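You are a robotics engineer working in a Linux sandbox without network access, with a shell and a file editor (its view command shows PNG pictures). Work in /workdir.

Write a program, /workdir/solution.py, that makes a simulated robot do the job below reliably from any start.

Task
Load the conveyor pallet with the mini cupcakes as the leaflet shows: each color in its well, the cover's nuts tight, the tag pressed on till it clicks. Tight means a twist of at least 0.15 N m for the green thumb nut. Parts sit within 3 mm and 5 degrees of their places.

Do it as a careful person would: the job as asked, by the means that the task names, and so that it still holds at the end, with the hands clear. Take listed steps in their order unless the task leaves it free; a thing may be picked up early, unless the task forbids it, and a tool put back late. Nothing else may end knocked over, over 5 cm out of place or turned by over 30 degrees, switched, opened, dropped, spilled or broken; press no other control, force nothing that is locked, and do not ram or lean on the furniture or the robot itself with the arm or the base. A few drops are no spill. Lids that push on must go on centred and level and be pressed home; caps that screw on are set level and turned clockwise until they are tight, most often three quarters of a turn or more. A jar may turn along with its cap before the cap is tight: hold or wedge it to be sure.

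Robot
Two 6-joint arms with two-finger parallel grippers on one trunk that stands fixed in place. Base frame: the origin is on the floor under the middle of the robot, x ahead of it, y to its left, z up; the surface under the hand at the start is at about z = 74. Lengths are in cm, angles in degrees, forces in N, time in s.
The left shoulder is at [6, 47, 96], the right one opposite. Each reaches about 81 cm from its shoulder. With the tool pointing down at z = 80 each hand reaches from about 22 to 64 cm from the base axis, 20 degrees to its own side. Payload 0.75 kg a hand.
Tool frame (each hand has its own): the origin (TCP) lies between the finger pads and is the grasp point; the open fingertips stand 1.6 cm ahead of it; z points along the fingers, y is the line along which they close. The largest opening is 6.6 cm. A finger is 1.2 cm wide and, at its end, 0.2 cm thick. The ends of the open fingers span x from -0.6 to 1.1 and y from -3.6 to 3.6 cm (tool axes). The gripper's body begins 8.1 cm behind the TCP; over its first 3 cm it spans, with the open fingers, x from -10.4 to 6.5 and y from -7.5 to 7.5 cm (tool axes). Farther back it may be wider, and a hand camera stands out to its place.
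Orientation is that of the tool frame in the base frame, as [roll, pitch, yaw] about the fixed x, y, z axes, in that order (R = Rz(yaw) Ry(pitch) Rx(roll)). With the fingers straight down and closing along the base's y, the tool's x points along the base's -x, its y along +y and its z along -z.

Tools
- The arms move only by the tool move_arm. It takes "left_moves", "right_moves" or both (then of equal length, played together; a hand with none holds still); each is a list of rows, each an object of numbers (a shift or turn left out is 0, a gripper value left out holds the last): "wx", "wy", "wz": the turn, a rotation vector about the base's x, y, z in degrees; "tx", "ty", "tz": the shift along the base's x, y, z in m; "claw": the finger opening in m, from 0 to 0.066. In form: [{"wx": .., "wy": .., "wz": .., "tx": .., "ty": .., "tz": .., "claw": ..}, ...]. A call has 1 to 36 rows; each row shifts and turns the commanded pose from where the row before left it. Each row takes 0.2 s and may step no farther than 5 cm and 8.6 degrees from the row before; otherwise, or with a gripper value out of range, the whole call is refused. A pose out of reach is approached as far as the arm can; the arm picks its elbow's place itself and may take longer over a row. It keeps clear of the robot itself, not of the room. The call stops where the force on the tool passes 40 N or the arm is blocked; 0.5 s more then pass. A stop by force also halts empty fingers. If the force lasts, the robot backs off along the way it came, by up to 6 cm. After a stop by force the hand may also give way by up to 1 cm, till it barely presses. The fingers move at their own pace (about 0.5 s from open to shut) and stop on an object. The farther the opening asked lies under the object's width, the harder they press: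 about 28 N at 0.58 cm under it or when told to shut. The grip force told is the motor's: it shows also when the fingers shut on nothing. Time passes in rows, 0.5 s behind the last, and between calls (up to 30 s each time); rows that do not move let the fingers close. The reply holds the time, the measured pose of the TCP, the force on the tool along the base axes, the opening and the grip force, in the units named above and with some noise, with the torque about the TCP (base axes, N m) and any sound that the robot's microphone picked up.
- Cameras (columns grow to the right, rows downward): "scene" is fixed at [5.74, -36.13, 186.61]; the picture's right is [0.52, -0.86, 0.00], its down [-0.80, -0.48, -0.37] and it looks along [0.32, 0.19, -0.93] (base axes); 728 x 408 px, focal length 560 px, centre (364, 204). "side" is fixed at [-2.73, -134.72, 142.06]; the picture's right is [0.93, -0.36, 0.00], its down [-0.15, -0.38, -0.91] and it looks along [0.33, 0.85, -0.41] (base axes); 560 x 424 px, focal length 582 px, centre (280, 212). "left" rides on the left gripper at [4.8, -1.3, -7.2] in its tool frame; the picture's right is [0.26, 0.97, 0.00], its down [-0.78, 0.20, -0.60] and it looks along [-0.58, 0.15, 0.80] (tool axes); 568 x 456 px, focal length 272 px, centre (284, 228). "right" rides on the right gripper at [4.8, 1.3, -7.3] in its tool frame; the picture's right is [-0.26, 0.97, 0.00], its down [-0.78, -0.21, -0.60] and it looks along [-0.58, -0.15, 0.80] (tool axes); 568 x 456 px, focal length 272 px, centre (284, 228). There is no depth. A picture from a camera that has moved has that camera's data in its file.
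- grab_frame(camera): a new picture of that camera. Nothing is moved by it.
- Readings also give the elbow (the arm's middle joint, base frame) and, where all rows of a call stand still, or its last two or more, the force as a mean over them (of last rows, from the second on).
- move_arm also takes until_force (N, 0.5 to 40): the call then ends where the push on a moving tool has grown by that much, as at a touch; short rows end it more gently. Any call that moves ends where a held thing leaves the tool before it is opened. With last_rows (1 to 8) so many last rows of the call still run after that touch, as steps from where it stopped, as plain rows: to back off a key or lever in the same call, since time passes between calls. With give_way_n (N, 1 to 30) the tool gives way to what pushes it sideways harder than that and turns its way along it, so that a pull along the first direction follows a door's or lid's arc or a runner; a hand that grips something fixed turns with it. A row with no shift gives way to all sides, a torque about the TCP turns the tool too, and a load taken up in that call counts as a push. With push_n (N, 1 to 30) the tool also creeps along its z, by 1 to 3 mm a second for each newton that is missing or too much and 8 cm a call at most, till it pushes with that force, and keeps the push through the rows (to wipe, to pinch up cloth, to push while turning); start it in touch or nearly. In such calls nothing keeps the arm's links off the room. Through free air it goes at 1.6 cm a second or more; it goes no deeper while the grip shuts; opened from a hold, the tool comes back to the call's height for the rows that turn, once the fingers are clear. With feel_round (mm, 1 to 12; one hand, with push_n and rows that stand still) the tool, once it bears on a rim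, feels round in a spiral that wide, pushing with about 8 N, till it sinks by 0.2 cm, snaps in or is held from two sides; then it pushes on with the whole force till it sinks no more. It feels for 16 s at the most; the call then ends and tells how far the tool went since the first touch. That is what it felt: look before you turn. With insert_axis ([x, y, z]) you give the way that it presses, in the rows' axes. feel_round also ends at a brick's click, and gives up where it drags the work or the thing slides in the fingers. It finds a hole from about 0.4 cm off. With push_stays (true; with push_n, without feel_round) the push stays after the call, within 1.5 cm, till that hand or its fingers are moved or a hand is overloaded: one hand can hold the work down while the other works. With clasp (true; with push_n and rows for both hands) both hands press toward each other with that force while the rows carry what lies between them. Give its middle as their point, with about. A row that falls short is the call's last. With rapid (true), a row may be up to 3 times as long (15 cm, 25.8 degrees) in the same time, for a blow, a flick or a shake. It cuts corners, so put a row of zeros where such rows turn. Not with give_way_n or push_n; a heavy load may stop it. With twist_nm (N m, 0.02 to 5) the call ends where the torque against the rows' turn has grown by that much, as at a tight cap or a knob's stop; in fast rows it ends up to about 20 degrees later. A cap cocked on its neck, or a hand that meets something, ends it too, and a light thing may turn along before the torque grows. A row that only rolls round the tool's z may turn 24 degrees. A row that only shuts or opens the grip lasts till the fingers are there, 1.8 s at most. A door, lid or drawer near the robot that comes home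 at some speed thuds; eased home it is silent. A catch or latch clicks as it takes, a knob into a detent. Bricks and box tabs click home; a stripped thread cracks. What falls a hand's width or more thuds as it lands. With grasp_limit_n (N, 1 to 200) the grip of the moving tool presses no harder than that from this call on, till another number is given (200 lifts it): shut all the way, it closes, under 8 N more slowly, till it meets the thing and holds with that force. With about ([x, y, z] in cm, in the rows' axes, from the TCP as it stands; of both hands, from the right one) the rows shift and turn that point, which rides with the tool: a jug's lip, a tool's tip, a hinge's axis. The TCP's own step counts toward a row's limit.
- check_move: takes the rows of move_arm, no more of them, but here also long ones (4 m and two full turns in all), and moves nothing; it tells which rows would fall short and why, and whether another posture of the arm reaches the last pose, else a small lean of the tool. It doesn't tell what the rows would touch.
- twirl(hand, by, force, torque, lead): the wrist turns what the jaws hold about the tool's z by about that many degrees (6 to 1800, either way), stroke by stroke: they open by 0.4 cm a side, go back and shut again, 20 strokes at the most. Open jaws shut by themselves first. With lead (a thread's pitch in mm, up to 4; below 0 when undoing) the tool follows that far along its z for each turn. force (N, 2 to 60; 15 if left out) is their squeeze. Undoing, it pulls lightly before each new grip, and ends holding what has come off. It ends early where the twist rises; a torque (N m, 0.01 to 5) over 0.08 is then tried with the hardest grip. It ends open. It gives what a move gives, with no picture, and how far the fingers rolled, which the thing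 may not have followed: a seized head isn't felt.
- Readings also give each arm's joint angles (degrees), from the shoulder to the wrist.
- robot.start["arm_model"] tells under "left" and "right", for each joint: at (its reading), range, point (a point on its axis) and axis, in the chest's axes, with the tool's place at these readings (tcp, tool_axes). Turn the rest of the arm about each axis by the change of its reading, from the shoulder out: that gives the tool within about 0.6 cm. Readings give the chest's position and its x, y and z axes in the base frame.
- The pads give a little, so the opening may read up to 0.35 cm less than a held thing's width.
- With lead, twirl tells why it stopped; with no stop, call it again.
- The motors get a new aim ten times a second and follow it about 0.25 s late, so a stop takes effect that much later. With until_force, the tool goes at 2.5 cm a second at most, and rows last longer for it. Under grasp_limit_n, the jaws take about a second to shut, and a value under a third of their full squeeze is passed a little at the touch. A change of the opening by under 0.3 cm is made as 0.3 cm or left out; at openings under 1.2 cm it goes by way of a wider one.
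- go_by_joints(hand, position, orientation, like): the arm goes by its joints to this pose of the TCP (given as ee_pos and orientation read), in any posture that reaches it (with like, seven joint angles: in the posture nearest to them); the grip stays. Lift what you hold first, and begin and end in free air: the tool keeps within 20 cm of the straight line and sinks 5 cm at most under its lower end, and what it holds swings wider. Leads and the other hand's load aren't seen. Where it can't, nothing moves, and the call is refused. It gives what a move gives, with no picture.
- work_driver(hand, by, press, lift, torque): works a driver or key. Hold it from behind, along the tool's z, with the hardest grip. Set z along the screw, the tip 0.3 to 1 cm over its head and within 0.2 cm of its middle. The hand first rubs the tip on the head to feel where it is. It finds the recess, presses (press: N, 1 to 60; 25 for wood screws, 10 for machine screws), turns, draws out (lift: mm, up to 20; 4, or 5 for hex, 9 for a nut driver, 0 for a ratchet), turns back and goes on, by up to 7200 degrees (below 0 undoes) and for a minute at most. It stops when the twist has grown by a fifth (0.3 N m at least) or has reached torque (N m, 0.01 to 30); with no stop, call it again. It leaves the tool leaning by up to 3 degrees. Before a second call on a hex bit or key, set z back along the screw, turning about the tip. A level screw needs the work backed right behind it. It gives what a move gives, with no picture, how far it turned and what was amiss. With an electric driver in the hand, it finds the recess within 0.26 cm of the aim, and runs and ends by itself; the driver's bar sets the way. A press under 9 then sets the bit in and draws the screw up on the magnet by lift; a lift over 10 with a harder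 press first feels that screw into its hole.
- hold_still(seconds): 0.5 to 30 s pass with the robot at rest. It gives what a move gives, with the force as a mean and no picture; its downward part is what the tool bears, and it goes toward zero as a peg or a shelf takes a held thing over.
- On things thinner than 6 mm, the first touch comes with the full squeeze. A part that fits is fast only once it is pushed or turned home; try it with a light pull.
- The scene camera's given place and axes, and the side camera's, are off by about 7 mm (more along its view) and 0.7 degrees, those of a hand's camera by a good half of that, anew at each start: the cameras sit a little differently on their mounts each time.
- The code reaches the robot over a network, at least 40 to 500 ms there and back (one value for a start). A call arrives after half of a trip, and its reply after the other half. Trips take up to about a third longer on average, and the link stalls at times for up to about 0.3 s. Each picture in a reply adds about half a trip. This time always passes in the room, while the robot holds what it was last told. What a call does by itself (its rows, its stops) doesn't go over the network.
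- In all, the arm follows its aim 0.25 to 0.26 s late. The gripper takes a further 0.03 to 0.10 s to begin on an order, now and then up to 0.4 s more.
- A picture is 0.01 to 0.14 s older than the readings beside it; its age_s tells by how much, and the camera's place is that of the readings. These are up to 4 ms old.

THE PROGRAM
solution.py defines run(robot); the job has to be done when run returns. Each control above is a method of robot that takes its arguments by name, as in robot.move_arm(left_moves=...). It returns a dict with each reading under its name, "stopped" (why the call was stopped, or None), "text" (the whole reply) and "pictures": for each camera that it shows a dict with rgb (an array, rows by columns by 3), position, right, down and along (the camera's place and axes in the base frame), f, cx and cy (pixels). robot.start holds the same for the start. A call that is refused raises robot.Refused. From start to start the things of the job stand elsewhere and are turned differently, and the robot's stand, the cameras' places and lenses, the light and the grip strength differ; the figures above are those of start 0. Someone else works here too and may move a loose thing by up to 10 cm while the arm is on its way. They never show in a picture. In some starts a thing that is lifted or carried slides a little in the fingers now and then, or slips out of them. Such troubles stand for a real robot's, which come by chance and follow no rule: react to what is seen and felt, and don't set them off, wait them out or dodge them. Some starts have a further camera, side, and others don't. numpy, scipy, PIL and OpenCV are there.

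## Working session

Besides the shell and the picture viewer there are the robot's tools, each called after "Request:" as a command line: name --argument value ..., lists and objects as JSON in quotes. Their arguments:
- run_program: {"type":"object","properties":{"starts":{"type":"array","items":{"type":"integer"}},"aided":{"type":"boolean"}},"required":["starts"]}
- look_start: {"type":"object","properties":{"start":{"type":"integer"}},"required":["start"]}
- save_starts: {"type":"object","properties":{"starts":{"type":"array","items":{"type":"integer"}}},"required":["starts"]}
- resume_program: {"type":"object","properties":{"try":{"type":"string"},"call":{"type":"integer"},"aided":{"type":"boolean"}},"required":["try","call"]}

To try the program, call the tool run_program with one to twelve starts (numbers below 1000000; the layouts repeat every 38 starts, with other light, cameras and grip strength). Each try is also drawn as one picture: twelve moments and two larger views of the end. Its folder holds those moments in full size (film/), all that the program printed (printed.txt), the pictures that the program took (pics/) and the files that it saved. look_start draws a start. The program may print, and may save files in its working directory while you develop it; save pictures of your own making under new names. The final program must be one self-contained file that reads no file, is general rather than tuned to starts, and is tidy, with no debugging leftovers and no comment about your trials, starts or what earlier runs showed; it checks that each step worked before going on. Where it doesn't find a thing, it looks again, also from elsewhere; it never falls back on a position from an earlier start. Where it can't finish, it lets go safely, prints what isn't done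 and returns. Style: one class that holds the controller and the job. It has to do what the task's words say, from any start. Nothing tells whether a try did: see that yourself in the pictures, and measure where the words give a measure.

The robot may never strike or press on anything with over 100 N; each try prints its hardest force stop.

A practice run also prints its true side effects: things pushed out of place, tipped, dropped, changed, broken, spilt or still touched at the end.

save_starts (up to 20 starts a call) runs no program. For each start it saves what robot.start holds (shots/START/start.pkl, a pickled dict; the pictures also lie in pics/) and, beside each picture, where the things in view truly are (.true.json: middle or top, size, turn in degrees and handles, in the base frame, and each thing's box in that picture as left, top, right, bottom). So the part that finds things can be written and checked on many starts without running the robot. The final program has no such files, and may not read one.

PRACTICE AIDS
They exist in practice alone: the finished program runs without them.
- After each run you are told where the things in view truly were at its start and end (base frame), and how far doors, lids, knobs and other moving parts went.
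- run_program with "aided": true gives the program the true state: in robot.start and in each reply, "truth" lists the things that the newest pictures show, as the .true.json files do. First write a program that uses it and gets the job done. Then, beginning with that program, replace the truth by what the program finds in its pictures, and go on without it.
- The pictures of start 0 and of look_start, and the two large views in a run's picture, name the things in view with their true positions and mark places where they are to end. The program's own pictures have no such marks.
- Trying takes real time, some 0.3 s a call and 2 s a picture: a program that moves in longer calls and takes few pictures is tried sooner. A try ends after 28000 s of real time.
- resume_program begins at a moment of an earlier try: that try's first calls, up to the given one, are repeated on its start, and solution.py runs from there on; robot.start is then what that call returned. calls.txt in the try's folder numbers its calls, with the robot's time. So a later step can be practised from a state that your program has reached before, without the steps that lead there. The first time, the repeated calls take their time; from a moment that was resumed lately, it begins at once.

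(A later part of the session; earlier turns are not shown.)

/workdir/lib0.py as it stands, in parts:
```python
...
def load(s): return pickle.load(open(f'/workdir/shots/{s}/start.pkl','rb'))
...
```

```bash
cd /workdir && cat src/50_core.py src/55_survey.py
```

```text
# ---------------------------------------------------------------- the controller and the job

class PalletLoader:
    """Keeps one estimate of the arms' errors and of where all things are, and does the job with it."""

    def __init__(self, robot):
        self.robot, self.reply = robot, robot.start
        self.state, self.doubt = np.zeros(0), np.zeros((0, 0))
        self.arms, self.cameras = {}, {}
        for hand in HANDS:
            joints = read_joints(hand, robot.start)
            tool = forward(hand, joints)[0]
            errors = self.add_state(rad(np.r_[DRIFT, [2.0] * 6, 0, 0.1, 0.15, 0.6, 0.6, 0, 0, 0, 0, 0.3, 0.3, 0]))
            self.arms[hand] = SimpleNamespace(joints=joints, command=tool, errors=errors, lag=np.zeros(6),
                                              push=0.0, parked=False)
            self.cameras[hand] = self.add_thing("camera", inv(tool) @ self.camera_pose(robot.start["pictures"][hand]),
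                                                np.r_[0.3, 0.3, 0.5, rad([0.5] * 3)], hand)
        for name in set(robot.start["pictures"]) - set(HANDS):
            self.cameras[name] = self.add_thing("camera", self.camera_pose(robot.start["pictures"][name]),
                                                np.r_[0.7, 0.7, 1.2, rad([0.8] * 3)])
        self.pallet, self.leaflet = (self.add_thing(kind, None, np.zeros(6)) for kind in ("pallet", "leaflet"))
        self.load = [self.add_thing(seat.kind, None, np.zeros(6), seat=seat) for step in STEPS for seat in step]
        self.nest, self.cover = (part for part in self.load if not part.colour)
        self.parts = [self.nest, self.pallet, self.leaflet, self.cover] + [part for part in self.load if part.colour]
        self.table = self.workplace = self.taken_from = None
        self.clicked = False

    # ------------------------------------------------------------ the estimate

    @staticmethod
    def camera_pose(picture):
        axes = np.stack([picture["right"], picture["down"], picture["along"]], 1)
        return frame(picture["position"], Rotation.from_matrix(axes).as_matrix())

    @property
    def things(self):
        """The parts whose places are known."""
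        return [part for part in self.parts if part.base is not None]

    def add_state(self, spread):
        at = slice(len(self.state), len(self.state) + len(spread))
        self.state, self.doubt = np.pad(self.state, (0, len(spread))), np.pad(self.doubt, (0, len(spread)))
        self.doubt[at, at] = np.diag(np.square(spread))
        return at

    def add_thing(self, kind, base, spread, parent=None, seat=None):
        return SimpleNamespace(at=self.add_state(spread), kind=kind, parent=parent, base=base,
                               seat=seat, colour=seat and seat.colour, done=False)

    def joint_errors(self, hand, joints):
        """How a joint's true angle hangs on the arm's errors: drift, offset, sag and play."""
        torques = gravity_torques(hand, joints)
        return np.hstack([np.eye(6), np.eye(6), np.diag(torques), np.diag(np.tanh(torques / 0.05))])

    def locate(self, what):
        """The pose of a hand's tool or of a thing, and its twist for each number of the state."""
        slope = np.zeros((6, len(self.state)))
        if what is None:
            return np.eye(4), slope
        if isinstance(what, str):
            arm = self.arms[what]
            errors = self.joint_errors(what, arm.joints)
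            pose, axes, points = forward(what, arm.joints + errors @ self.state[arm.errors])
            slope[:, arm.errors] = np.vstack([np.cross(points, axes).T, axes.T]) @ errors
            return pose, slope
        pose, slope = self.locate(what.parent)
        pose = pose @ what.base @ nudge(self.state[what.at])
        slope[:, what.at] = twists(pose)
        return pose, slope

    def pose(self, what):
        return self.locate(what)[0]

    def relation(self, thing, other):
        """The thing's pose in the other's axes, and its step in its own axes for each number of the state."""
        (pose, slope), (other_pose, other_slope) = self.locate(thing), self.locate(other)
        return inv(other_pose) @ pose, inv(twists(pose)) @ (slope - other_slope)

    def attach(self, thing, parent, spread, base=None):
        """From now on the thing rides with the parent: where it is, or anew at the given base."""
        change = np.eye(len(self.state))
        thing.base, change[thing.at] = self.relation(thing, parent) if base is None else (base, 0)
        self.doubt = change @ self.doubt @ change.T
        thing.parent = parent
        self.state[thing.at] = 0
        self.loosen(thing, spread)

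    def loosen(self, thing, spread):
        self.doubt[thing.at, thing.at] += np.diag(np.square(spread))

    def take_readings(self, reply):
        self.reply = reply
        self.clicked |= any(sound in str(reply.get("heard")) for sound in ("snap", "click"))
        for hand, arm in self.arms.items():
            joints = read_joints(hand, reply)
            kept = np.exp(-norm(joints - arm.joints) / rad(40))
            arm.joints = joints
            drift = slice(arm.errors.start, arm.errors.start + 6)
            self.state[drift] *= kept
            self.doubt[drift] *= kept
            self.doubt[:, drift] *= kept
            self.doubt[drift, drift] += (1 - kept ** 2) * np.diag(rad(DRIFT) ** 2)
        return reply

    def opening(self, hand):
        return self.reply[hand + "_grip_width"]

    # ------------------------------------------------------------ looking

    def grab(self, camera):
        return self.robot.grab_frame(camera=camera)["pictures"][camera]

    def look(self, camera, *things):
        """Corrects the estimate by a new picture, and tells for each thing whether it was seen."""
        picture = self.grab(camera)
        return [self.observe(camera, picture, thing) for thing in things]

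    def blind_spots(self, camera, picture):
        if camera in HANDS:
            return finger_mask(picture, self.relation(self.cameras[camera], camera)[0], self.opening(camera))
        return np.zeros(picture["rgb"].shape[:2], np.uint8)

    def observe(self, camera, picture, thing):
        lens = self.cameras[camera]
        mask, eye_pose = self.blind_spots(camera, picture), self.pose(lens)
        others = [(SOLIDS[other.kind], inv(self.pose(other))) for other in self.things
                  if other is not thing and other.kind != "cover"]

        def hidden(points, pixels, pose):
            starts = apply(eye_pose @ pose, points)
            rays = eye_pose[:3, 3] - starts
            rays = starts[:, None] + rays[:, None] / norm(rays, axis=1)[:, None, None] * np.geomspace(0.5, 12, 24)[:, None]
            blocked = mask[tuple(pixels.round().astype(int).T[::-1])] > 0
            for solids, into in others:
                blocked |= (distance_to(solids, apply(into, rays)) < 0.1).any(1)
            return blocked

        pose, _, doubt = self.sighting(thing, lens)
        fit = fit_edges(picture, thing, pose, doubt, hidden)
        if fit and (fit.part < 0.8 or fit.surprise > 20):
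            slack = SLACK_HELD if thing.parent in HANDS else SLACK_RESTING
            moved = fit_edges(picture, thing, pose, doubt + np.diag(slack ** 2), hidden)
            if moved and moved.part > max(0.7, fit.part + (0.1 if fit.surprise < 20 else -0.02)) and moved.surprise < 20:
                self.loosen(thing, slack)
                fit = moved
        self.last_fit = fit
        if fit is None or fit.part < 0.6 or fit.surprise > 25:
            return False
        self.correct(thing, lens, fit.pose, fit.info, fit.pull)
        return True

    def sighting(self, thing, lens):
        """The thing's relation to a camera, and the covariance of that pose in one picture."""
        pose, slope = self.relation(thing, lens)
        shake = inv(twists(pose)) * np.r_[[0.01] * 3, rad([0.03] * 3)]
        return pose, slope, slope @ self.doubt @ slope.T + shake @ shake.T

    def correct(self, thing, lens, seen, info, pull):
        """Takes in a measurement of the thing's pose in the camera's axes, given as normal equations at seen."""
        before = self.state.copy()
        for _ in range(3):
            pose, slope, doubt = self.sighting(thing, lens)
            gain = self.doubt @ slope.T @ inv(np.eye(6) + info @ doubt)
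            self.state = before + gain @ (pull - info @ (own_step(seen, pose) + slope @ (before - self.state)))
        self.doubt -= gain @ info @ slope @ self.doubt
        self.doubt = (self.doubt + self.doubt.T) / 2

    # ------------------------------------------------------------ moving

    def joints_for(self, hand, pose):
        """The joint readings at which the tool truly has this pose."""
        joints = inverse(hand, pose)
        return joints - self.joint_errors(hand, joints) @ self.state[self.arms[hand].errors]

    def play(self, rows, **options):
        """Plays rows for one hand or both. A stop ends the step that is under way."""
        for first in range(0, max(map(len, rows.values())), 36):
            moves = {hand + "_moves": own[first:first + 36] for hand, own in rows.items()}
            reply = self.take_readings(self.robot.move_arm(**moves, **options))
            if reply["stopped"]:
                for hand in rows:
                    self.arms[hand].command = forward(hand, self.arms[hand].joints)[0]
                raise RuntimeError(reply["stopped"])
        return reply

    def lead(self, hand, joints, way):
        """How far the command has to be ahead of each joint, for its load and for its friction on the given way."""
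        torques = gravity_torques(hand, joints) + self.arms[hand].push * jacobian(hand, joints)[2] / 100
        return self.arms[hand].lag - SAG * torques + way * (FRICTION + LOAD_FRICTION * np.abs(torques))

    def follow(self, paths, free=False, **options):
        """Moves each hand along its path. A joint's command leads it by its friction and lets it rest at the end;
        in free air the lead is corrected by where the joint ends."""
        steps, ends = {}, {}
        for hand, poses in paths.items():
            arm = self.arms[hand]
            aim, way, commands = arm.joints.copy(), np.zeros(6), []
            shift = arm.joints - self.joints_for(hand, self.pose(hand))
            for pose in poses:
                joints = self.joints_for(hand, pose) + shift
                due = np.abs(joints - aim) > rad(0.03)
                way[due], aim[due] = np.sign(joints - aim)[due], joints[due]
                commands.append(aim + self.lead(hand, aim, way))
            commands += [commands[-1]] * 2 + [aim + self.lead(hand, aim, 0.0)]
            commands = [arm.command] + [forward(hand, joints)[0] for joints in commands]
            steps[hand] = np.array([pose_error(*pair) for pair in zip(commands[1:], commands)])
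            arm.command, arm.parked, ends[hand] = commands[-1], False, (aim, np.abs(way))
        counts = np.ceil(np.max([np.maximum(norm(own[:, :3], axis=1) / 4.9, norm(own[:, 3:], axis=1) / rad(8.5))
                                 for own in steps.values()], 0).clip(1)).astype(int)
        reply = self.play({hand: [row_of(step) for step in np.repeat(own / counts[:, None], counts, 0)]
                           for hand, own in steps.items()}, **options)
        for hand, (aim, moved) in ends.items():
            self.arms[hand].lag += 0.35 * free * moved * (aim - self.arms[hand].joints)
        return reply

    def move(self, hand, *goals, step=3.0, free=True, **options):
        poses = [self.pose(hand)]
        for goal in goals:
            poses += path_between(hand, poses[-1], goal, step)
        return self.follow({hand: poses[1:]}, free, **options)

    def settle(self, hand, goal, within, tries=3):
        for _ in range(tries):
            error = pose_error(goal, self.pose(hand))
            if norm(error[:3]) < within and norm(error[3:]) < within / 12:
                break
            self.move(hand, goal, step=1.0)

    def resume_control(self, hand):
        """In free air, gives the arm an outright command for where it is, so that later rows add to a known one."""
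        arm = self.arms[hand]
        arm.command = forward(hand, arm.joints + self.lead(hand, arm.joints, 0.0))[0]
        self.take_readings(self.robot.go_by_joints(
            hand=hand, position=arm.command[:3, 3].tolist(), like=list(self.reply[hand + "_joint angles"]),
            orientation=Rotation.from_matrix(arm.command[:3, :3]).as_euler("xyz", degrees=True).tolist()))

    def grip(self, hand, width, **options):
        return self.play({hand: [{"claw": width / 100}]}, **options)

    def held_by(self, hand):
        return next((thing for thing in self.things if thing.parent == hand), None)

    def obstacles(self, *without):
        return [(thing.kind, self.pose(thing)) for thing in self.things if thing.parent not in HANDS and thing not in without]

    def in_way_of(self, hand):
        return self.obstacles() + [("hand", self.pose(OTHER[hand]))]

    def travel(self, hand, goal):
        """Goes to the goal, up, over and down, as low as is clear of everything."""
        start, held = self.pose(hand), self.held_by(hand)
        points, obstacles = hand_points(self.opening(hand)), self.in_way_of(hand)
        if held:
            points = np.vstack([points, apply(self.relation(held, hand)[0], footprint(held.kind))])
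        for height in np.arange(min(start[2, 3], goal[2, 3]), 112, 1.5):
            over = [raised(pose, max(0, height - pose[2, 3])) for pose in (start, goal)]
            if gaps(over[:1] + path_between(hand, *over, 2.0), points, obstacles).min() > 1.5:
                stops = [pose for pose, end in zip(over, (start, goal)) if pose[2, 3] > end[2, 3]]
                return self.move(hand, *stops, goal, step=2.5 if held else 4.0)
        raise RuntimeError(f"the {hand} hand has no clear way")

    def park(self, *hands):
        """Takes the hands back over the robot's own stand, out of the cameras' and each other's way."""
        for hand in hands:
            if not self.arms[hand].parked:
                self.travel(hand, PARKED[hand])
                self.arms[hand].parked = True

    def aim_camera(self, hand, target, distance, least_lean=0, roll=0):
        """Goes to a free pose from which the hand's camera has the target so far away, clear of the fingers.
        Tells whether there is one."""
        ray = self.relation(self.cameras[hand], hand)[0] @ [*(distance * np.array([0, -0.4, 0.92])), 1]
        for lean in range(least_lean, 66, 4):
            for swing in (0, -25, 25, -50, 50):
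                turn = tool_pose((0, 0, 0), bearing(hand, target) + rad(swing), rad(lean))[:3, :3] @ rot_z(rad(roll))
                pose = frame(target - turn @ ray[:3], turn)
                if reachable(hand, pose, 0.3) and gaps([pose], hand_points(OPEN), self.in_way_of(hand)).min() > 3:
                    self.travel(hand, pose)
                    return True
        return False

    # ------------------------------------------------------------ finding the parts

    def spot(self, part, camera, picture, poses):
        """Confirms the part where it was, or else finds it anew at one of the poses. Tells whether it is seen."""
        lens = self.cameras[camera]
        twins = [self.pose(other) for other in self.things if other is not part and part.colour and other.colour == part.colour]
        poses = [pose for pose in poses if all(norm((pose - twin)[:2, 3]) > 2 for twin in twins)]
        if part.base is not None and any(norm((pose - self.pose(part))[:2, 3]) < 1.5 for pose in poses):
            if self.observe(camera, picture, part):
                return True
        for pose in poses:
            kept = self.state.copy(), self.doubt.copy(), part.base
            self.attach(part, None, np.r_[5, 5, 0.01, rad([0.1, 0.1, 10])], pose)
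            seen = self.relation(part, lens)[0]
            ray = np.r_[inv(seen)[:3, 3] / norm(seen[:3, 3]), 0, 0, 0]
            info = (np.diag([1, 1, 1, 0, 0, 130]) - np.outer(ray, ray)) / 0.4 ** 2
            self.correct(part, lens, seen, info, np.zeros(6))
            if self.observe(camera, picture, part):
                return True
            self.state, self.doubt, part.base = kept
        return False

    def search(self, camera, parts):
        """Looks for the parts on the table in one picture, and gives those that it doesn't show."""
        picture, unseen = self.grab(camera), []
        mask, lens = self.blind_spots(camera, picture), self.cameras[camera]
        for part in self.parts:
            if part in parts:
                find = find_by_colour if part.colour else find_by_outline
                if not self.spot(part, camera, picture, find(picture, self.pose(lens), mask, part)):
                    unseen.append(part)
            if part.base is not None and not part.colour and (part.parent is None or part is self.cover):
                cover_up(mask, picture, self.relation(part, lens)[0], SOLIDS[part.kind])
        return unseen

    def survey(self):
        """Finds all that stands on the table: with the fixed cameras, and then with the hands' own."""
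        self.park(*HANDS)
        unseen = [part for part in self.parts if part.parent is None]
        for camera in sorted(set(self.cameras) - set(HANDS)):
            unseen = unseen and self.search(camera, unseen)
        for hand in HANDS:
            for x, y in ((33, 12), (52, 8), (52, 32), (35, 40)):
                if unseen and self.aim_camera(hand, np.array([x, y * SIDE[hand], TABLE]), 34, 10):
                    unseen = self.search(hand, unseen)
            self.park(hand)
        lost = [name_of(part) for part in self.parts if part.base is None and part is not self.leaflet]
        if lost:
            raise RuntimeError("can't find the " + ", the ".join(lost))
        if self.table is None:
            known = np.vstack([apply(pose, footprint(kind)) for kind, pose in self.obstacles()])
            self.table = known[:, :2].min(0), known[:, :2].max(0)

    def calibrate(self, hand):
        """Shows the pallet to the hand's camera from several sides, which tells the errors of the arm and the camera."""
        target = min(apply(self.pose(self.pallet), [(9, -2, PALLET_TOP), (-9, -2, PALLET_TOP)]),
                     key=lambda place: norm(place - SHOULDER[hand]))
        views = ((34, 15, 0), (27, 10, 65), (27, 10, -65), (27, 35, 0), (22, -5, 0))
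        self.park(OTHER[hand])
        if sum(self.aim_camera(hand, target, *view) and self.look(hand, self.pallet)[0] for view in views) < 3:
            raise RuntimeError(f"the {hand} camera doesn't find the pallet")

    def expect(self, hand, *things):
        for thing, seen in zip(things, self.look(hand, *things)):
            if not seen:
                raise RuntimeError(f"the {name_of(thing)} isn't where it should be")
```

```bash
cd /workdir && cat src/60_skills.py
```

```text
    # ------------------------------------------------------------ taking and setting down

    def reach_for(self, hand, thing, hold, opening):
        """Brings the open fingers round a thing, looking at it on the way."""
        self.grip(hand, opening)
        self.travel(hand, backed(self.pose(thing) @ hold, 9))
        for back in (4.5, 0):
            self.expect(hand, thing)
            self.move(hand, backed(self.pose(thing) @ hold, back), step=1.5)
        self.expect(hand, thing)
        self.settle(hand, self.pose(thing) @ hold, 0.1)

    def holds(self, hand, kind):
        return -0.6 < self.opening(hand) - GRIPS[kind].width < 0.35

    def close_on(self, hand, kind):
        self.grip(hand, 0, grasp_limit_n=GRIPS[kind].squeeze)
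        if not self.holds(hand, kind):
            raise RuntimeError(f"the {hand} hand has no hold of the {kind}")

    def take(self, part, plan):
        hand = plan.hand
        self.park(OTHER[hand])
        self.reach_for(hand, part, plan.hold, GRIPS[part.kind].opening)
        self.close_on(hand, part.kind)
        self.taken_from = part.parent, self.relation(part, part.parent)[0]
        self.attach(part, hand, np.r_[0.15, 0.15, 0.05, rad([1.2, 1.2, 2])])
        self.move(hand, raised(self.pose(hand), 3), step=1.0)
        self.watch(hand)

    def watch(self, hand, *things):
        """Checks how the held part lies in the fingers, and where the other things are."""
        part = self.held_by(hand)
        if not self.holds(hand, part.kind):
            raise RuntimeError(f"the {name_of(part)} has left the fingers")
        self.loosen(part, np.r_[0.03, 0.03, 0.03, rad([0.3, 0.3, 0.3])])
        self.expect(hand, *things, part)

    def tool_for(self, hand, parent, place, height=0.0):
        """The tool's pose at which the held part is so high over a place, given in the parent's axes."""
        return self.pose(parent) @ raised(place, height) @ inv(self.relation(self.held_by(hand), hand)[0])

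    def hover(self, hand, parent, place, high, low):
        """Carries the held part over the place, and brings it down by sight to just above it."""
        marks = [parent] if parent else []
        self.travel(hand, self.tool_for(hand, parent, place, high))
        self.watch(hand, *marks)
        self.move(hand, self.tool_for(hand, parent, place, low), step=1.2)
        self.watch(hand, *marks)
        self.settle(hand, self.tool_for(hand, parent, place, low), 0.07)

    def lower(self, hand, parent, place, height):
        self.move(hand, self.tool_for(hand, parent, place, height), step=0.5, free=False)

    def let_go(self, hand, parent, place, spread):
        part = self.held_by(hand)
        self.grip(hand, min(GRIPS[part.kind].opening, GRIPS[part.kind].width + 1))
        self.attach(part, parent, spread, place)

    def rise(self, hand, by=5.0):
        self.move(hand, raised(self.pose(hand), by), step=1.5)

    def check_seat(self, hand, part, place, within):
        self.look(hand, self.pallet)
        self.expect(hand, part)
        if norm(own_step(place, self.relation(part, self.pallet)[0])[:3]) > within:
            raise RuntimeError(f"the {name_of(part)} doesn't sit in its place")

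    def set_down(self, hand, parent, place):
        part = self.held_by(hand)
        self.hover(hand, parent, place, 5.0 if parent else 3.0, 1.7)
        self.lower(hand, parent, place, 0.0)
        self.let_go(hand, parent, place, np.r_[0.25, 0.25, 0.15 if parent else 0.02, rad([1.5, 1.5, 1.5])])
        self.rise(hand)
        self.expect(hand, part)

    # ------------------------------------------------------------ making room

    def seat_of(self, part, shift=(0, 0, 0)):
        return frame(shift) @ self.pose(self.pallet) @ part.seat.pose

    def loose_parts(self):
        return [part for part in self.load if part.parent is None]

    def pair_up(self, shift=(0, 0, 0)):
        """Gives each of two like parts the seat that suits it better."""
        for pair in combinations(self.loose_parts(), 2):
            if pair[0].colour and pair[0].colour == pair[1].colour:
                kept, swapped = (sum(effort(part.kind, self.pose(part), self.seat_of(owner, shift))
                                     for part, owner in zip(pair, owners)) for owners in (pair, pair[::-1]))
                if swapped < kept - 0.1:
                    pair[0].seat, pair[1].seat = pair[1].seat, pair[0].seat

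    def put_aside(self, part, shift=(0, 0, 0), in_the_way=lambda kind, pose: False):
        """Moves a small part to a free spot from which its seat is easy to reach. Tells whether it could."""
        start, obstacles, radius = self.pose(part), self.obstacles(part), SOLIDS[part.kind][0][2]
        xs, ys = (np.arange(low + radius, high - radius, 1.5) for low, high in zip(*self.table))
        places = np.array([(x, y, TABLE) for x in xs for y in ys])
        room = np.min([sweep_gap(self.pose(self.pallet), shift, places), norm(places - start[:3, 3], axis=1)] + [
            distance_to(SOLIDS[kind], apply(inv(pose), places + UP)) for kind, pose in obstacles], 0) - radius
        seat, tried = self.seat_of(part, shift), []

        def cost(place, gap):
            spot = upright(place)
            return (lean_cost(least_lean(start, spot)) + 2 * effort(part.kind, spot, seat) + 0.15 * max(0, 5.5 - gap) ** 2
                    + 0.02 * norm(place - start[:3, 3]) + 0.2 * max(0, away(nearest_hand(spot), spot) - 54))

        for place, _ in sorted(zip(places[room > 2.4], room[room > 2.4]), key=lambda spot: cost(*spot)):
            if len(tried) < 20 and all(norm(place - old) > 4 for old in tried) and not in_the_way(part.kind, upright(place)):
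                tried.append(place)
                plan = plan_carry(part.kind, start, upright(place), obstacles)
                if plan:
                    self.take(part, plan)
                    self.set_down(plan.hand, None, upright(place) @ plan.turn)
                    return True
        return False

    def fetch(self, part):
        """Takes the part so that it can be seated; gives the hand and the part's place on the pallet."""
        for _ in range(3):
            plan = plan_carry(part.kind, self.pose(part), self.seat_of(part), self.obstacles(part), seating=True)
            if plan:
                self.take(part, plan)
                return plan.hand, part.seat.pose @ plan.turn
            nearest = sorted((other for other in self.loose_parts() if other.colour),
                             key=lambda other: norm((self.pose(other) - self.pose(part))[:3, 3]))
            if not any(self.put_aside(other) for other in nearest[:3]):
                break
        raise RuntimeError(f"no hand can bring the {name_of(part)} to its place")

    def stud_reach(self, shift=(0, 0, 0)):
        return max(away(nearest_hand(seat), seat) for seat in (self.seat_of(part, shift) for part in self.load if part.kind == "nut"))

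    def plan_slide(self):
        """How far to slide the pallet, so that upright hands reach its studs and all seats are easy to reach,
        how each hand holds its stud on the way (not at all if it may stay), and whether that place suits all parts."""
        pallet, loose = self.pose(self.pallet), self.loose_parts()
        starts = [self.pose(part) for part in loose]
        outlines = [apply(start, footprint(part.kind)) for part, start in zip(loose, starts)]
        large = self.obstacles(*(thing for thing in self.things if thing.parent or thing.colour), self.pallet)
        walls = np.vstack([np.zeros((1, 3))] + [apply(pose, footprint(kind)) for kind, pose in large])
        costs = {}
        for shift in ((x, y, 0) for x in np.arange(-21, 7, 1.5) for y in np.arange(-24, 25, 1.5)):
            slides, strip = any(shift), apply(pallet, footprint("pallet"))[:, 0].min() + shift[0] - self.table[0][0]
            if slides and (sweep_gap(pallet, shift, walls).min() < 1.5 or strip < 5.3):
                continue
            self.pair_up(shift)
            short = max(0, self.stud_reach(shift) - (55.8 if slides else 57.3))
            costs[shift] = slides + 0.05 * norm(shift) + 20 * (short > 0) + short + sum(
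                effort(part.kind, start, self.seat_of(part, shift)) * (0.5 if part.colour else 1.2)
                + slides * (sweep_gap(pallet, shift, outline).min() < 1.5) for part, start, outline in zip(loose, starts, outlines))
        boxed_in = [(part.kind, start) for part, start in zip(loose, starts)
                    if part.colour and not plan_carry(part.kind, start, start, large)]
        choices = []
        for shift in sorted(costs, key=costs.get):
            holds = self.stud_holds(shift, large) if any(shift) else {}
            if holds is not None:
                plans = [plan_carry(part.kind, start, self.seat_of(part, shift), [], seating=True)
                         for part, start in zip(loose, starts) if not part.colour]
                plans += [plan_carry(kind, start, start, self.once_loaded(shift)) for kind, start in boxed_in]
                choices.append((costs[shift] + 15 * plans.count(None), shift, holds, all(plans)))
                if all(plans) or len(choices) > 30:
                    break
        _, shift, holds, suits = min(choices)
        self.pair_up(shift)
        return np.array(shift), holds, suits

    def stud_holds(self, shift, obstacles):
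        """Each hand's pose in the pallet's axes as it holds the stud on its side for a slide, or None."""
        pallet, holds = self.pose(self.pallet), {}
        for hand, stud in zip(HANDS, sorted((frame((x, y, 0)) for x, y in STUDS), key=lambda stud: -(pallet @ stud)[1, 3])):
            plan = plan_carry("stud", pallet @ stud, frame(shift) @ pallet @ stud, obstacles, hands=[hand])
            if plan is None:
                return None
            holds[hand] = stud @ plan.hold
        return holds

    def once_loaded(self, shift):
        """The large obstacles, as they will be when the pallet has slid and its cover is on."""
        return ([(part.kind, self.seat_of(part, shift)) for part in (self.nest, self.cover)]
                + [("pallet", frame(shift) @ self.pose(self.pallet))] + self.obstacles(self.pallet, *self.load))

    def slide_paths(self, shift, starts):
        count = int(norm(shift) / 0.7) + 3
        return {hand: [frame(shift * part) @ start for part in (1 - np.cos(np.linspace(0, np.pi, count))) / 2]
                for hand, start in starts.items()}

    def slide(self, shift, holds):
        """Draws the pallet over the table, each hand by one of its studs."""
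        self.park(*HANDS)
        for hand, hold in holds.items():
            self.reach_for(hand, self.pallet, hold, GRIPS["stud"].opening)
        for hand in HANDS:
            self.close_on(hand, "stud")
        before = np.mean([self.pose(hand)[:3, 3] for hand in HANDS], 0)
        try:
            self.follow(self.slide_paths(shift, {hand: self.pose(hand) for hand in HANDS}))
        finally:
            went = (np.mean([self.pose(hand)[:3, 3] for hand in HANDS], 0) - before) * (1, 1, 0)
            self.attach(self.pallet, None, np.r_[0.4, 0.4, 0.01, rad([0.1, 0.1, 2])], frame(went) @ self.pose(self.pallet))
        self.follow({hand: [self.pose(hand)] for hand in HANDS})
        for hand in HANDS:
            self.grip(hand, GRIPS["stud"].opening)
        for hand in HANDS:
            self.rise(hand, 8)
            self.expect(hand, self.pallet)

    def clear_up(self, shift, holds):
        """Puts aside the small parts that are in the way of the slide, or that the loaded pallet would cut off."""
        pallet = self.pose(self.pallet)
        hands = sum(self.slide_paths(shift, {hand: pallet @ hold for hand, hold in holds.items()}).values(), [])

        loaded = self.once_loaded(shift)

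        def blocks(kind, pose):
            return bool(holds) and (sweep_gap(pallet, shift, apply(pose, footprint(kind))).min() < 1.5
                                    or gaps(hands, hand_points(GRIPS["stud"].opening), [(kind, pose)]).min() < 0.6)

        def in_the_way(kind, pose):
            plan = not blocks(kind, pose) and plan_carry(kind, pose, pose, loaded)
            return not plan or plan.cost > 9

        for _ in self.load:
            parts = [part for part in self.loose_parts() if part.colour and in_the_way(part.kind, self.pose(part))]
            parts.sort(key=lambda part: (part.kind != "cupcake", -self.pose(part)[1, 3]))
            if not any(self.put_aside(part, shift, in_the_way) for part in parts):
                break
        for part in parts:
            if blocks(part.kind, self.pose(part)):
                raise RuntimeError(f"the {name_of(part)} is in the pallet's way")

    def make_room(self):
        for _ in range(3):
            shift, holds, suits = self.plan_slide()
            self.clear_up(shift, holds)
            if holds:
                self.slide(shift, holds)
            if not holds or suits and self.stud_reach() < 57.5:
                break
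        self.workplace = self.pose(self.pallet)
```

```bash
cd /workdir && cat src/70_job.py src/90_run.py exp_base.py e0.py mk.sh ed.py
```

```text
    # ------------------------------------------------------------ the leaflet's steps

    def fit_plate(self, plate):
        """Puts the nest or the cover over the two studs, while the other hand's camera watches the far one."""
        hand, place = self.fetch(plate)
        helper, top = OTHER[hand], STUD_TOP - SEAT[plate.kind]

        def ear_height():
            self.watch(hand, self.pallet)
            self.look(helper, self.pallet, plate)
            return max(apply(self.relation(plate, self.pallet)[0], [(x, y, 0) for x, y in STUDS])[:, 2])

        self.hover(hand, self.pallet, place, 6.5 if plate is self.cover else 4.5, top + 0.8)
        ear = min(apply(self.pose(self.pallet), [(x, y, STUD_TOP) for x, y in STUDS]),
                  key=lambda point: norm(point - SHOULDER[helper]))
        self.aim_camera(helper, ear, 19, 25)
        ear_height()
        for _ in range(5):
            self.settle(hand, self.tool_for(hand, self.pallet, place, top + 0.35), 0.07, 4)
            ear_height()
            wiggle = [upright((radius * np.cos(k * np.pi / 4), radius * np.sin(k * np.pi / 4), top - 0.3 - 0.022 * k),
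                              rad(3 * radius * np.sin(k * np.pi / 2.7)))
                      for k in range(22) for radius in [0.16 * min(1, k / 6, (21 - k) / 4)]]
            self.move(hand, *(self.tool_for(hand, self.pallet, place @ step) for step in wiggle), step=0.5, free=False)
            if ear_height() < STUD_TOP - 0.4:
                break
        else:
            raise RuntimeError(f"the {plate.kind} doesn't go over the studs")
        self.lower(hand, self.pallet, place, -0.3)
        if ear_height() > SEAT[plate.kind] + 0.4:
            raise RuntimeError(f"the {plate.kind} doesn't go down")
        self.lower(hand, self.pallet, place, 0.0)
        self.let_go(hand, self.pallet, place, np.r_[0.1, 0.1, 0.1, rad([0.5, 0.3, 0.4])])
        self.rise(hand, 7)
        self.look(helper, self.pallet, plate)
        self.check_seat(hand, plate, place, 0.35)

    def seat_cupcake(self, cupcake):
        hand, place = self.fetch(cupcake)
        self.set_down(hand, self.pallet, place)
        self.check_seat(hand, cupcake, place, 0.6)

    def roll(self, hand, degrees, strokes, squeeze):
        """Strokes about the tool's own axis, clockwise with the fingers shut and back with them open. It ends
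        shut after a turn, and gives the twist that the wrist then holds."""
        arm = self.arms[hand]
        forth, back = ([row_of(np.r_[0, 0, 0, arm.command[:3, 2] * rad(way * degrees / 3)])] * 3 + [{}] for way in (1, -1))
        rows = ([{"claw": 0.0}] + forth + [{"claw": TURN_OPENING / 100}] + back) * strokes
        arm.command = arm.command @ upright((0, 0, 0), rad(degrees))
        return self.play({hand: rows[:-5]}, grasp_limit_n=squeeze)[hand + "_moment"][2]

    def screw_on(self, nut):
        """Sets the nut on its stud, and turns it until it is down on the cover and the twist is well over the least."""
        if nut.parent is None:
            hand, place = self.fetch(nut)
            self.hover(hand, self.pallet, place, 4.5, STUD_TOP - SEAT["nut"] + 0.4)
            self.lower(hand, self.pallet, place, 0.3)
            self.watch(hand, self.pallet)
            self.let_go(hand, self.pallet, raised(place, 0.6), np.r_[0.05, 0.05, 0.15, rad([1, 1, 0])])
        hand = nearest_hand(self.seat_of(nut))

        def hold(height):
            middle = hold_for("nut", 0 if nut.seat.pose[0, 3] < 0 else np.pi, 0)
            return raised(nut.seat.pose, height) @ middle @ upright((0, 0, 0), rad(-STROKE / 2))

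        if norm((self.pose(hand) - self.pose(nut))[:3, 3]) > 4:
            self.park(OTHER[hand])
            self.reach_for(hand, nut, inv(self.relation(nut, self.pallet)[0]) @ hold(0.3), GRIPS["nut"].opening)
        twists, squeeze = [], GRIPS["nut"].squeeze
        for _ in range(24):
            self.grip(hand, TURN_OPENING)
            self.loosen(nut, [0.01, 0.01, 0.05, 0, 0, 0])
            self.look(hand, self.pallet)
            self.expect(hand, nut)
            height = self.relation(nut, self.pallet)[0][2, 3] - SEAT["nut"]
            self.settle(hand, self.pose(self.pallet) @ hold(np.clip(height, 0, 0.6)), 0.08)
            twists.append(self.roll(hand, STROKE, 4 if squeeze < 20 else 1, squeeze))
            gained = twists[-1] - np.median(twists[:5])
            if squeeze > 20 and gained > TIGHT + 0.03:
                break
            squeeze = 25 if gained > 0.1 and height < 0.3 else GRIPS["nut"].squeeze
        else:
            raise RuntimeError("the nut doesn't get tight")
        self.grip(hand, GRIPS["nut"].opening)
        self.rise(hand)
        self.check_seat(hand, nut, nut.seat.pose, 0.3)

    def press_on(self, tag):
        """Sets the tag on its pin and presses on it with the shut fingers, harder by steps, until it clicks."""
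        if tag.parent is None:
            hand, place = self.fetch(tag)
            self.hover(hand, self.pallet, place, 4.5, PIN_TOP - SEAT["tag"] + 0.4)
            self.lower(hand, self.pallet, place, 0.0)
            self.watch(hand, self.pallet)
            self.let_go(hand, self.pallet, raised(place, 0.1), np.r_[0.1, 0.1, 0.2, rad([2, 2, 0])])
            self.rise(hand, 4)
            self.check_seat(hand, tag, tag.seat.pose, 0.5)
        plan = plan_carry("tag", self.seat_of(tag), self.seat_of(tag), self.obstacles(tag), seating=True)
        if plan is None:
            raise RuntimeError("no hand reaches the tag")
        hand, tips = plan.hand, inv(self.relation(tag, self.pallet)[0]) @ tag.seat.pose @ frame(turn=plan.hold[:3, :3])
        self.park(OTHER[hand])
        self.reach_for(hand, tag, raised(tips, 2.3) @ frame((-0.3, 0, -1.55)), 0.0)
        self.move(hand, raised(self.pose(hand), -0.45), step=0.3, free=False)
        self.clicked = False
        try:
            for self.arms[hand].push in range(8, 45, 4):
                reply = self.follow({hand: [self.pose(hand)]})
                if self.clicked or norm(reply[hand + "_ft_force"]) > 35:
                    break
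        finally:
            self.arms[hand].push = 0.0
        self.rise(hand)
        if not self.clicked:
            raise RuntimeError("the tag hasn't clicked")
        self.grip(hand, GRIPS["tag"].opening)
        self.check_seat(hand, tag, tag.seat.pose, 0.35)

    # ------------------------------------------------------------ the job

    def get_ready(self):
        for hand in HANDS:
            if not self.arms[hand].parked:
                self.resume_control(hand)
                self.move(hand, raised(self.pose(hand), 3), tool_pose([30, 30 * SIDE[hand], 102], rad(-35) * SIDE[hand]),
                          PARKED[hand], step=4.0)
                self.arms[hand].parked = True
        self.survey()
        for hand in HANDS:
            self.calibrate(hand)

    def fill(self, seats):
        """Fills one more of a step's seats: the hardest to reach first, but last those that need both hands."""
        def rank(part):
            cost = effort(part.kind, self.pose(part), self.seat_of(part))
            return part.parent is None, cost >= 5, -cost

        moved = self.workplace is None or norm((self.pose(self.pallet) - self.workplace)[:3, 3]) > 2
        if moved and self.cover.parent is None:
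            self.make_room()
        self.pair_up()
        part = min((part for part in self.load if not part.done and any(part.seat is seat for seat in seats)), key=rank)
        {"nest": self.fit_plate, "cupcake": self.seat_cupcake, "cover": self.fit_plate,
         "nut": self.screw_on, "tag": self.press_on}[part.kind](part)
        part.done = True

    def withdraw(self):
        """Puts back what a hand still holds, and takes the hands away."""
        for hand in sorted(HANDS, key=lambda hand: self.held_by(hand) is not None):
            part = self.held_by(hand)
            if part and not self.holds(hand, part.kind):
                part.parent = part.base = part = None
            if not self.arms[hand].parked:
                if not part:
                    self.grip(hand, min(OPEN, self.opening(hand) + 1.2))
                self.rise(hand, 4 if self.pose(hand)[2, 3] < 95 else 0)
                self.resume_control(hand)
                if part:
                    self.travel(hand, self.tool_for(hand, *self.taken_from, 2.0))
                    self.look(hand, part)
                    self.lower(hand, *self.taken_from, 0.0)
                    self.let_go(hand, *self.taken_from, SLACK_RESTING)
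                    self.rise(hand)
                self.park(hand)

    def attempt(self, step, *arguments):
        """Does a step; after a mishap it puts things back, looks the table over and tries again."""
        for again in range(5):
            try:
                if again:
                    self.withdraw()
                    self.survey()
                step(*arguments)
                return True
            except (RuntimeError, self.robot.Refused) as mishap:
                print(f"At {self.reply['clock']:.0f} s: {mishap}")
        return False

    def work(self):
        if self.attempt(self.get_ready):
            all(self.attempt(self.fill, step) for step in STEPS for _ in step)
        try:
            self.withdraw()
        except (RuntimeError, self.robot.Refused) as mishap:
            print(f"The hands could not be taken away: {mishap}")
        left = [name_of(part) for part in self.load if not part.done]
        print("Not done: " + ", ".join(left) if left else "The pallet is loaded.")


def run(robot):
    PalletLoader(robot).work()


import pickle,sys,time
np.set_printoptions(suppress=True,precision=2,linewidth=200)
KIND={'conveyor pallet':'pallet','nest plate':'nest','clear cover':'cover','green thumb nut':'nut','orange tag':'tag'}
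MID={'cupcake':2.7,'nut':.8,'tag':.9,'nest':1.8,'cover':3.9,'pallet':1.9}
class Lab(PalletLoader):
    def __init__(s,robot):
        s.log=[]; s.out=open('log.txt','w'); s.truth=robot.start.get('truth'); s.npic=0; s.last_fit=None
        super().__init__(robot)
    def say(s,*a): print(*a,file=s.out,flush=True)
    def where(s):
        f=sys._getframe(2); n=[]
        while f and len(n)<4:
            if f.f_code.co_name not in('move','follow','look','expect','<listcomp>','<genexpr>','grab','play','wrapped','observe'): n.append(f.f_code.co_name)
            f=f.f_back
        return '<'.join(n[:3])
    def grab(s,c):
        r=s.robot.grab_frame(camera=c); p=r['pictures'][c]; s.truth=r.get('truth'); s.npic+=1
        s.log.append(dict(cam=c,n=s.npic,tag=s.where(),clock=s.reply['clock'],pic={k:v for k,v in p.items() if k!='rgb'},truth=s.truth,fits=[],opening={h:s.opening(h) for h in HANDS}))
        s.note(); return p
    def note(s):
        e=s.log[-1]; e.update(eye=s.pose(s.cameras[e['cam']]),tools={h:s.pose(h) for h in HANDS},things=[(t.kind,t.colour,s.pose(t)) for t in s.things])
    def off(s,t):
        T=[a for a in s.truth or [] if KIND.get(a['name'],'cupcake' if 'mini' in a['name'] else None)==t.kind and (not t.colour or t.colour in a['name'])]
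        if not T: return ''
        m=apply(s.pose(t),[0,0,MID[t.kind]]); a=min(T,key=lambda a:norm(m-a['centre']))
        return 'true %s tilt %s off %s'%(a['centre'],a['tilt'],m-a['centre'])
    def observe(s,c,p,t):
        f=super().observe(c,p,t); l=s.last_fit; e=s.log[-1]
        M=s.relation(t,t.parent)[0] if t.parent else None
        s.say('   #%d'%s.npic,e['tag'].split('<')[0],c,name_of(t),'ok' if f else 'BAD',*(('p%.2f l%d s%.0f'%(l.part,l.length,l.surprise),) if l else ()),s.off(t),*(('rel',M[:3,3],'tl %.1f'%np.degrees(np.arccos(min(1,s.pose(t)[2,2])))) if t.parent else ()))
        e['fits'].append((t.kind,f,l and (l.edge.pixels.astype(np.float32),l.good,None))); s.note()
        return f
    def play(s,rows,**o):
        try: return super().play(rows,**o)
        finally:
            r=s.reply
            if r['stopped'] or r.get('heard') or 'heard' in r['text']: s.say('!!! t%.0f'%r['clock'],s.where(),r['stopped'],r.get('heard'),[l for l in r['text'].split('\n') if 'heard' in l])
    def follow(s,paths,free=False,**o):
        r=super().follow(paths,free,**o)
        for h,ps in paths.items():
            e=pose_error(ps[-1],s.pose(h)); s.say('t%.0f'%r['clock'],s.where(),h,ps[-1][:3,3],'err',e[:3],np.degrees(e[3:]).round(1),'F',r[h+'_ft_force'],'w',r[h+'_grip_width'],'push %d'%s.arms[h].push if s.arms[h].push else '')
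        return r
    def close_on(s,h,k):
        try: super().close_on(h,k)
        finally: s.say('GRIP',h,k,s.opening(h),s.reply[h+'_grasp_force'])
    def roll(s,h,*a):
        m=super().roll(h,*a); s.say('ROLL',h,a,m,'w',s.opening(h),'lag %.2f'%np.degrees(inverse(h,s.arms[h].command)[5]-s.arms[h].joints[5]),'F',s.reply[h+'_ft_force']); return m
    def withdraw(s): s.say('== WITHDRAW'); super().withdraw()
    def save(s): pickle.dump(s.log,open('log.pkl','wb'))
def traced(name):
    def wrapped(s,*a,**k):
        s.say('== %s t%.0f'%(name,s.reply['clock']),*[name_of(x) if hasattr(x,'kind') else '%s lean %.0f cost %.1f'%(x.hand,np.degrees(np.arccos(-x.hold[2,2])),x.cost) if hasattr(x,'hold') else x if isinstance(x,np.ndarray) else '' for x in a])
        try: return getattr(PalletLoader,name)(s,*a,**k)
        except Exception as e: s.say('== FAILED',name,repr(e)); raise
    setattr(Lab,name,wrapped)
for n in 'survey calibrate take put_aside slide fit_plate seat_cupcake screw_on press_on'.split(): traced(n)
def run(robot):
    s=Lab(robot)
    try: s.work()
    finally: s.save()

#!/bin/bash
# mk.sh experiment.py  -> solution.py
cat src/*.py exp_base.py $1 > solution.py
import glob
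def sub(a,b):
    fs=[f for f in glob.glob('/workdir/src/*.py') if a in open(f).read()]
    assert len(fs)==1 and open(fs[0]).read().count(a)==1,(fs,a)
    t=open(fs[0]).read(); open(fs[0],'w').write(t.replace(a,b))
def between(a,z,b):
    fs=[f for f in glob.glob('/workdir/src/*.py') if a in open(f).read()]
    assert len(fs)==1 and open(fs[0]).read().count(a)==1,(fs,a)
    t=open(fs[0]).read(); i=t.index(a); j=t.index(z,i) if z else len(t); open(fs[0],'w').write(t[:i]+b+t[j:])
```

```bash
cd /workdir && ls runs | tail -5 && ls runs/017* && grep -n -v "^   #" runs/017*/log.txt | head -80 | cut -c1-220; cat runs/017*/printed.txt
```

```text
015_start7
015_start8
015_start9
016_start9
017_start9
calls.txt
film
film.png
log.pkl
log.txt
pics
printed.txt
solution.py
1:t6 get_ready<attempt<work left [  1.   19.5 100. ] err [ 0.14 -0.04 -0.04] [-0.1 -0.1 -0.1] F [-0.9, 0.0, -1.3] w 6.6 
2:t12 get_ready<attempt<work right [  1.  -19.5 100. ] err [0.11 0.11 0.34] [ 0.   0.1 -0. ] F [-0.6, -1.7, -2.5] w 6.6 
3:== survey t12
17:== calibrate t12 
18:t19 travel<aim_camera<calibrate left [42.1   7.17 99.44] err [-0.12 -0.05  0.01] [-0.1  0.  -0. ] F [1.6, -1.7, 0.7] w 6.6 
20:t23 travel<aim_camera<calibrate left [46.85  4.35 93.79] err [-0.11  0.06 -0.01] [ 0.1  0.1 -0.1] F [5.9, -6.7, 1.6] w 6.6 
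22:t30 travel<aim_camera<calibrate left [45.66  2.82 93.68] err [-0.24 -0.   -0.01] [0.3 0.3 0.2] F [8.4, -9.9, 2.5] w 6.6 
24:t34 travel<aim_camera<calibrate left [41.01  9.34 90.01] err [-0.01 -0.06  0.12] [-0.1  0.  -0. ] F [2.1, -1.5, -1.9] w 6.6 
26:t37 travel<aim_camera<calibrate left [47.39  2.89 89.25] err [-0.05 -0.25 -0.05] [-0.2  0.   0.1] F [-3.2, 3.0, -1.2] w 6.6 
28:== calibrate t37 
29:t42 travel<park<calibrate left [  1.   19.5 100. ] err [ 0.02  0.04 -0.25] [ 0.4 -0.   0. ] F [-0.8, 0.1, 1.6] w 6.6 
30:t46 travel<aim_camera<calibrate right [ 38.93 -21.34  99.39] err [ 0.04  0.1  -0.2 ] [ 0.3 -0.  -0. ] F [-3.2, -1.2, -2.0] w 6.6 
32:t50 travel<aim_camera<calibrate right [ 43.38 -17.52  93.78] err [ 0.02 -0.06  0.02] [ 0.  -0.2 -0.1] F [-4.4, -1.5, -2.5] w 6.6 
34:t57 travel<aim_camera<calibrate right [ 44.   -19.02  93.6 ] err [-0.32  0.06 -0.07] [-0.1  0.4  0.2] F [4.7, 2.7, 0.0] w 6.6 
36:t61 travel<aim_camera<calibrate right [ 37.54 -22.93  90.2 ] err [-0.13 -0.15 -0.13] [-0.2  0.2 -0.3] F [1.7, 2.9, 0.8] w 6.6 
38:t65 travel<aim_camera<calibrate right [ 48.2  -15.32  89.13] err [ 0.08  0.22 -0.28] [ 0.3 -0.1  0. ] F [-3.3, -2.6, -0.1] w 6.6 
40:== put_aside t65 brown cupcake [-9.  3.  0.] 
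41:== take t65 brown cupcake right lean 0 cost 0.7
42:t76 travel<reach_for<take right [33.04 -4.4  86.2 ] err [0.33 0.11 0.3 ] [ 0.5 -0.2 -0.1] F [-3.5, -4.4, -1.6] w 5.8 
44:== FAILED take RuntimeError("the brown cupcake isn't where it should be")
45:== FAILED put_aside RuntimeError("the brown cupcake isn't where it should be")
46:== WITHDRAW
47:t80 rise<withdraw<withdraw right [32.77 -4.5  89.95] err [0.02 0.07 0.1 ] [0.1 0.  0.2] F [-2.0, -2.4, -1.2] w 6.6 
48:t85 travel<park<withdraw right [  1.  -19.5 100. ] err [-0.18 -0.06 -0.12] [-0.1 -0.1 -0. ] F [-0.3, -1.1, -1.0] w 6.6 
49:== survey t85
63:== put_aside t85 brown cupcake [-9.  3.  0.] 
64:== take t85 brown cupcake right lean 0 cost 0.7
65:t100 travel<reach_for<take right [38.58 -1.66 86.2 ] err [-0.03 -0.19 -0.11] [-0.2  0.2  0.3] F [3.3, 3.8, 0.8] w 5.8 
67:t103 reach_for<take<put_aside right [38.58 -1.64 81.7 ] err [-0.12 -0.12 -0.17] [-0.3  0.4  0.1] F [4.6, 6.3, -0.2] w 5.8 
69:t106 reach_for<take<put_aside right [38.57 -1.67 77.2 ] err [ 0.02  0.03 -0.23] [ 0. -0. -0.] F [-0.2, -0.9, 0.1] w 5.8 
71:t108 settle<reach_for<take right [38.55 -1.7  77.2 ] err [-0.   -0.02  0.  ] [-0.1  0.   0. ] F [1.0, 1.2, -1.6] w 5.8 
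72:GRIP right cupcake 4.14 8.0
73:t112 take<put_aside<clear_up right [38.56 -1.68 80.21] err [0.11 0.12 0.39] [ 0.2 -0.3 -0. ] F [1.9, 3.9, -1.5] w 3.89 
74:== FAILED take RuntimeError('the brown cupcake has left the fingers')
75:== FAILED put_aside RuntimeError('the brown cupcake has left the fingers')
76:== WITHDRAW
77:t116 rise<withdraw<withdraw right [38.46 -1.83 83.8 ] err [-0.05 -0.03  0.23] [-0.1  0.2 -0.1] F [4.6, 6.9, -1.7] w 5.09 
78:t121 travel<park<withdraw right [  1.  -19.5 100. ] err [-0.26 -0.17  0.02] [0.  0.1 0.3] F [1.6, 2.1, 0.3] w 5.09 
79:== survey t121
93:== put_aside t121 brown cupcake [-9.  3.  0.] 
94:== take t121 brown cupcake right lean 0 cost 0.7
95:t136 travel<reach_for<take right [38.42 -1.69 86.2 ] err [ 0.25  0.06 -0.38] [0.  0.  0.1] F [-2.7, -6.1, -1.1] w 5.78 
97:t139 reach_for<take<put_aside right [38.44 -1.68 81.7 ] err [ 0.12 -0.1  -0.32] [ 0.1 -0.   0. ] F [-6.3, -7.7, 0.4] w 5.78 
99:t142 reach_for<take<put_aside right [38.44 -1.68 77.2 ] err [ 0.   -0.14 -0.04] [-0.2  0.2  0.1] F [1.3, 2.1, -0.6] w 5.78 
101:t145 settle<reach_for<take right [38.43 -1.7  77.2 ] err [-0.08 -0.06 -0.04] [-0.2  0.1 -0. ] F [4.3, 5.2, -0.3] w 5.78 
102:t146 settle<reach_for<take right [38.43 -1.7  77.2 ] err [0.04 0.1  0.05] [ 0.2 -0.1 -0.1] F [-1.8, -0.6, -0.6] w 5.78 
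103:t148 settle<reach_for<take right [38.43 -1.7  77.2 ] err [-0.09 -0.09 -0.16] [-0.1  0.2 -0.1] F [-0.8, 0.4, 0.3] w 5.78 
104:GRIP right cupcake 3.89 9.3
105:== FAILED take RuntimeError('the right hand has no hold of the cupcake')
106:== FAILED put_aside RuntimeError('the right hand has no hold of the cupcake')
107:== WITHDRAW
108:t154 rise<withdraw<withdraw right [38.42 -1.69 81.32] err [0.17 0.16 0.27] [ 0.2 -0.3  0. ] F [-4.0, -5.6, -1.6] w 5.06 
109:t160 travel<park<withdraw right [  1.  -19.5 100. ] err [-0.19 -0.39 -0.09] [-0.2 -0.1 -0.2] F [-0.3, 6.2, 2.2] w 5.06 
110:== survey t160
124:== put_aside t160 brown cupcake [-9.  3.  0.] 
125:== take t160 brown cupcake right lean 0 cost 0.7
126:t174 travel<reach_for<take right [38.43 -1.67 86.2 ] err [ 0.17 -0.04  0.04] [0.1 0.  0.3] F [5.9, 7.7, -0.6] w 5.76 
128:t177 reach_for<take<put_aside right [38.41 -1.67 81.7 ] err [ 0.04 -0.14 -0.19] [-0.2  0.1 -0.2] F [-1.0, -1.8, -1.0] w 5.76 
130:t180 reach_for<take<put_aside right [38.42 -1.67 77.2 ] err [ 0.11 -0.02  0.02] [ 0.1 -0.1  0. ] F [-2.5, -5.1, 0.1] w 5.76 
132:t182 settle<reach_for<take right [38.41 -1.68 77.2 ] err [ 0.05 -0.09 -0.18] [ 0.1 -0.1 -0. ] F [-6.0, -10.1, 0.9] w 5.76 
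133:t184 settle<reach_for<take right [38.41 -1.68 77.2 ] err [-0.2  -0.17 -0.2 ] [-0.4  0.2 -0.1] F [3.1, 3.8, -0.1] w 5.76 
134:t186 settle<reach_for<take right [38.41 -1.68 77.2 ] err [-0.07 -0.03  0.08] [-0.3  0.1 -0. ] F [5.4, 7.6, -0.5] w 5.76 
135:GRIP right cupcake 3.98 5.7
136:t191 take<put_aside<clear_up right [38.38 -1.72 80.07] err [0.08 0.15 0.54] [ 0.3 -0.1 -0.1] F [7.8, 11.2, -2.0] w 3.86 
137:== FAILED take RuntimeError('the brown cupcake has left the fingers')
138:== FAILED put_aside RuntimeError('the brown cupcake has left the fingers')
139:== WITHDRAW
140:t194 rise<withdraw<withdraw right [38.26 -1.85 83.53] err [0.2  0.16 0.13] [ 0.1 -0.2  0. ] F [-3.1, -4.3, 0.0] w 5.06 
141:t200 travel<park<withdraw right [  1.  -19.5 100. ] err [ 0.12 -0.25 -0.1 ] [-0.1 -0.1  0.2] F [-1.2, 4.2, 1.2] w 5.06 
142:== survey t200
156:== put_aside t200 brown cupcake [-9.  3.  0.] 
157:== take t200 brown cupcake right lean 0 cost 0.7
158:t214 travel<reach_for<take right [38.27 -1.76 86.2 ] err [-0.05  0.1  -0.27] [ 0.2 -0.1 -0. ] F [0.9, -2.8, 0.4] w 5.76 
160:t217 reach_for<take<put_aside right [38.28 -1.77 81.7 ] err [ 0.14 -0.07  0.  ] [0.  0.  0.2] F [-1.8, -2.0, -0.7] w 5.76 
162:t220 reach_for<take<put_aside right [38.29 -1.77 77.2 ] err [ 0.   -0.07 -0.12] [-0.1  0.2 -0.1] F [-2.1, -2.7, -0.3] w 5.76 
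164:t222 settle<reach_for<take right [38.28 -1.77 77.2 ] err [ 0.05 -0.    0.06] [ 0.3 -0.1 -0.1] F [-2.5, -4.2, -0.5] w 5.76 
165:GRIP right cupcake 4.15 9.1
166:t227 take<put_aside<clear_up right [38.27 -1.69 80.16] err [0.02 0.05 0.19] [-0.   0.1 -0.1] F [3.8, 4.6, -2.0] w 3.82 
167:== FAILED take RuntimeError('the brown cupcake has left the fingers')
168:== FAILED put_aside RuntimeError('the brown cupcake has left the fingers')
At 76 s: the brown cupcake isn't where it should be
At 112 s: the brown cupcake has left the fingers
At 151 s: the right hand has no hold of the cupcake
At 191 s: the brown cupcake has left the fingers
At 227 s: the brown cupcake has left the fingers
Not done: nest, pink cupcake, white cupcake, brown cupcake, white cupcake, brown cupcake, pink cupcake, cover, green nut, green nut, orange tag
```

```bash
cd /workdir && grep -n "grasp_limit" runs/017*/calls.txt | cut -c1-300; sed -n 44,56p runs/017*/calls.txt | cut -c1-260; grep -h -o "heard.\{0,80\}" -r runs/*/printed.txt runs/*/log.txt 2>/dev/null | sort | uniq -c | head; python3 -c "
import pickle,glob
s=pickle.load(open(sorted(glob.glob('shots/*/start.pkl'))[0],'rb')); print(s.keys())"
```

```text
44 112.2 s move_arm
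45 113.5 s move_arm
46 116.0 s move_arm
47 117.1 s go_by_joints
48 121.4 s move_arm
49 121.8 s grab_frame
50 131.8 s move_arm
51 136.1 s move_arm
52 136.4 s grab_frame
53 139.2 s move_arm
54 139.5 s grab_frame
55 142.3 s move_arm
56 142.7 s grab_frame
      1 heard: snap
dict_keys(['stopped', 'text', 'clock', 'left_ee_pos', 'left_orientation', 'left_ft_force', 'left_moment', 'left_grip_width', 'left_grasp_force', 'left_joint angles', 'left_elbow', 'right_ee_pos', 'right_orientation', 'right_ft_force', 'right_moment', 'right_grip_width', 'right_grasp_force', 'right_joint angles', 'right_elbow', 'chest position', 'chest axes', 'pictures', 'arm_model'])
```

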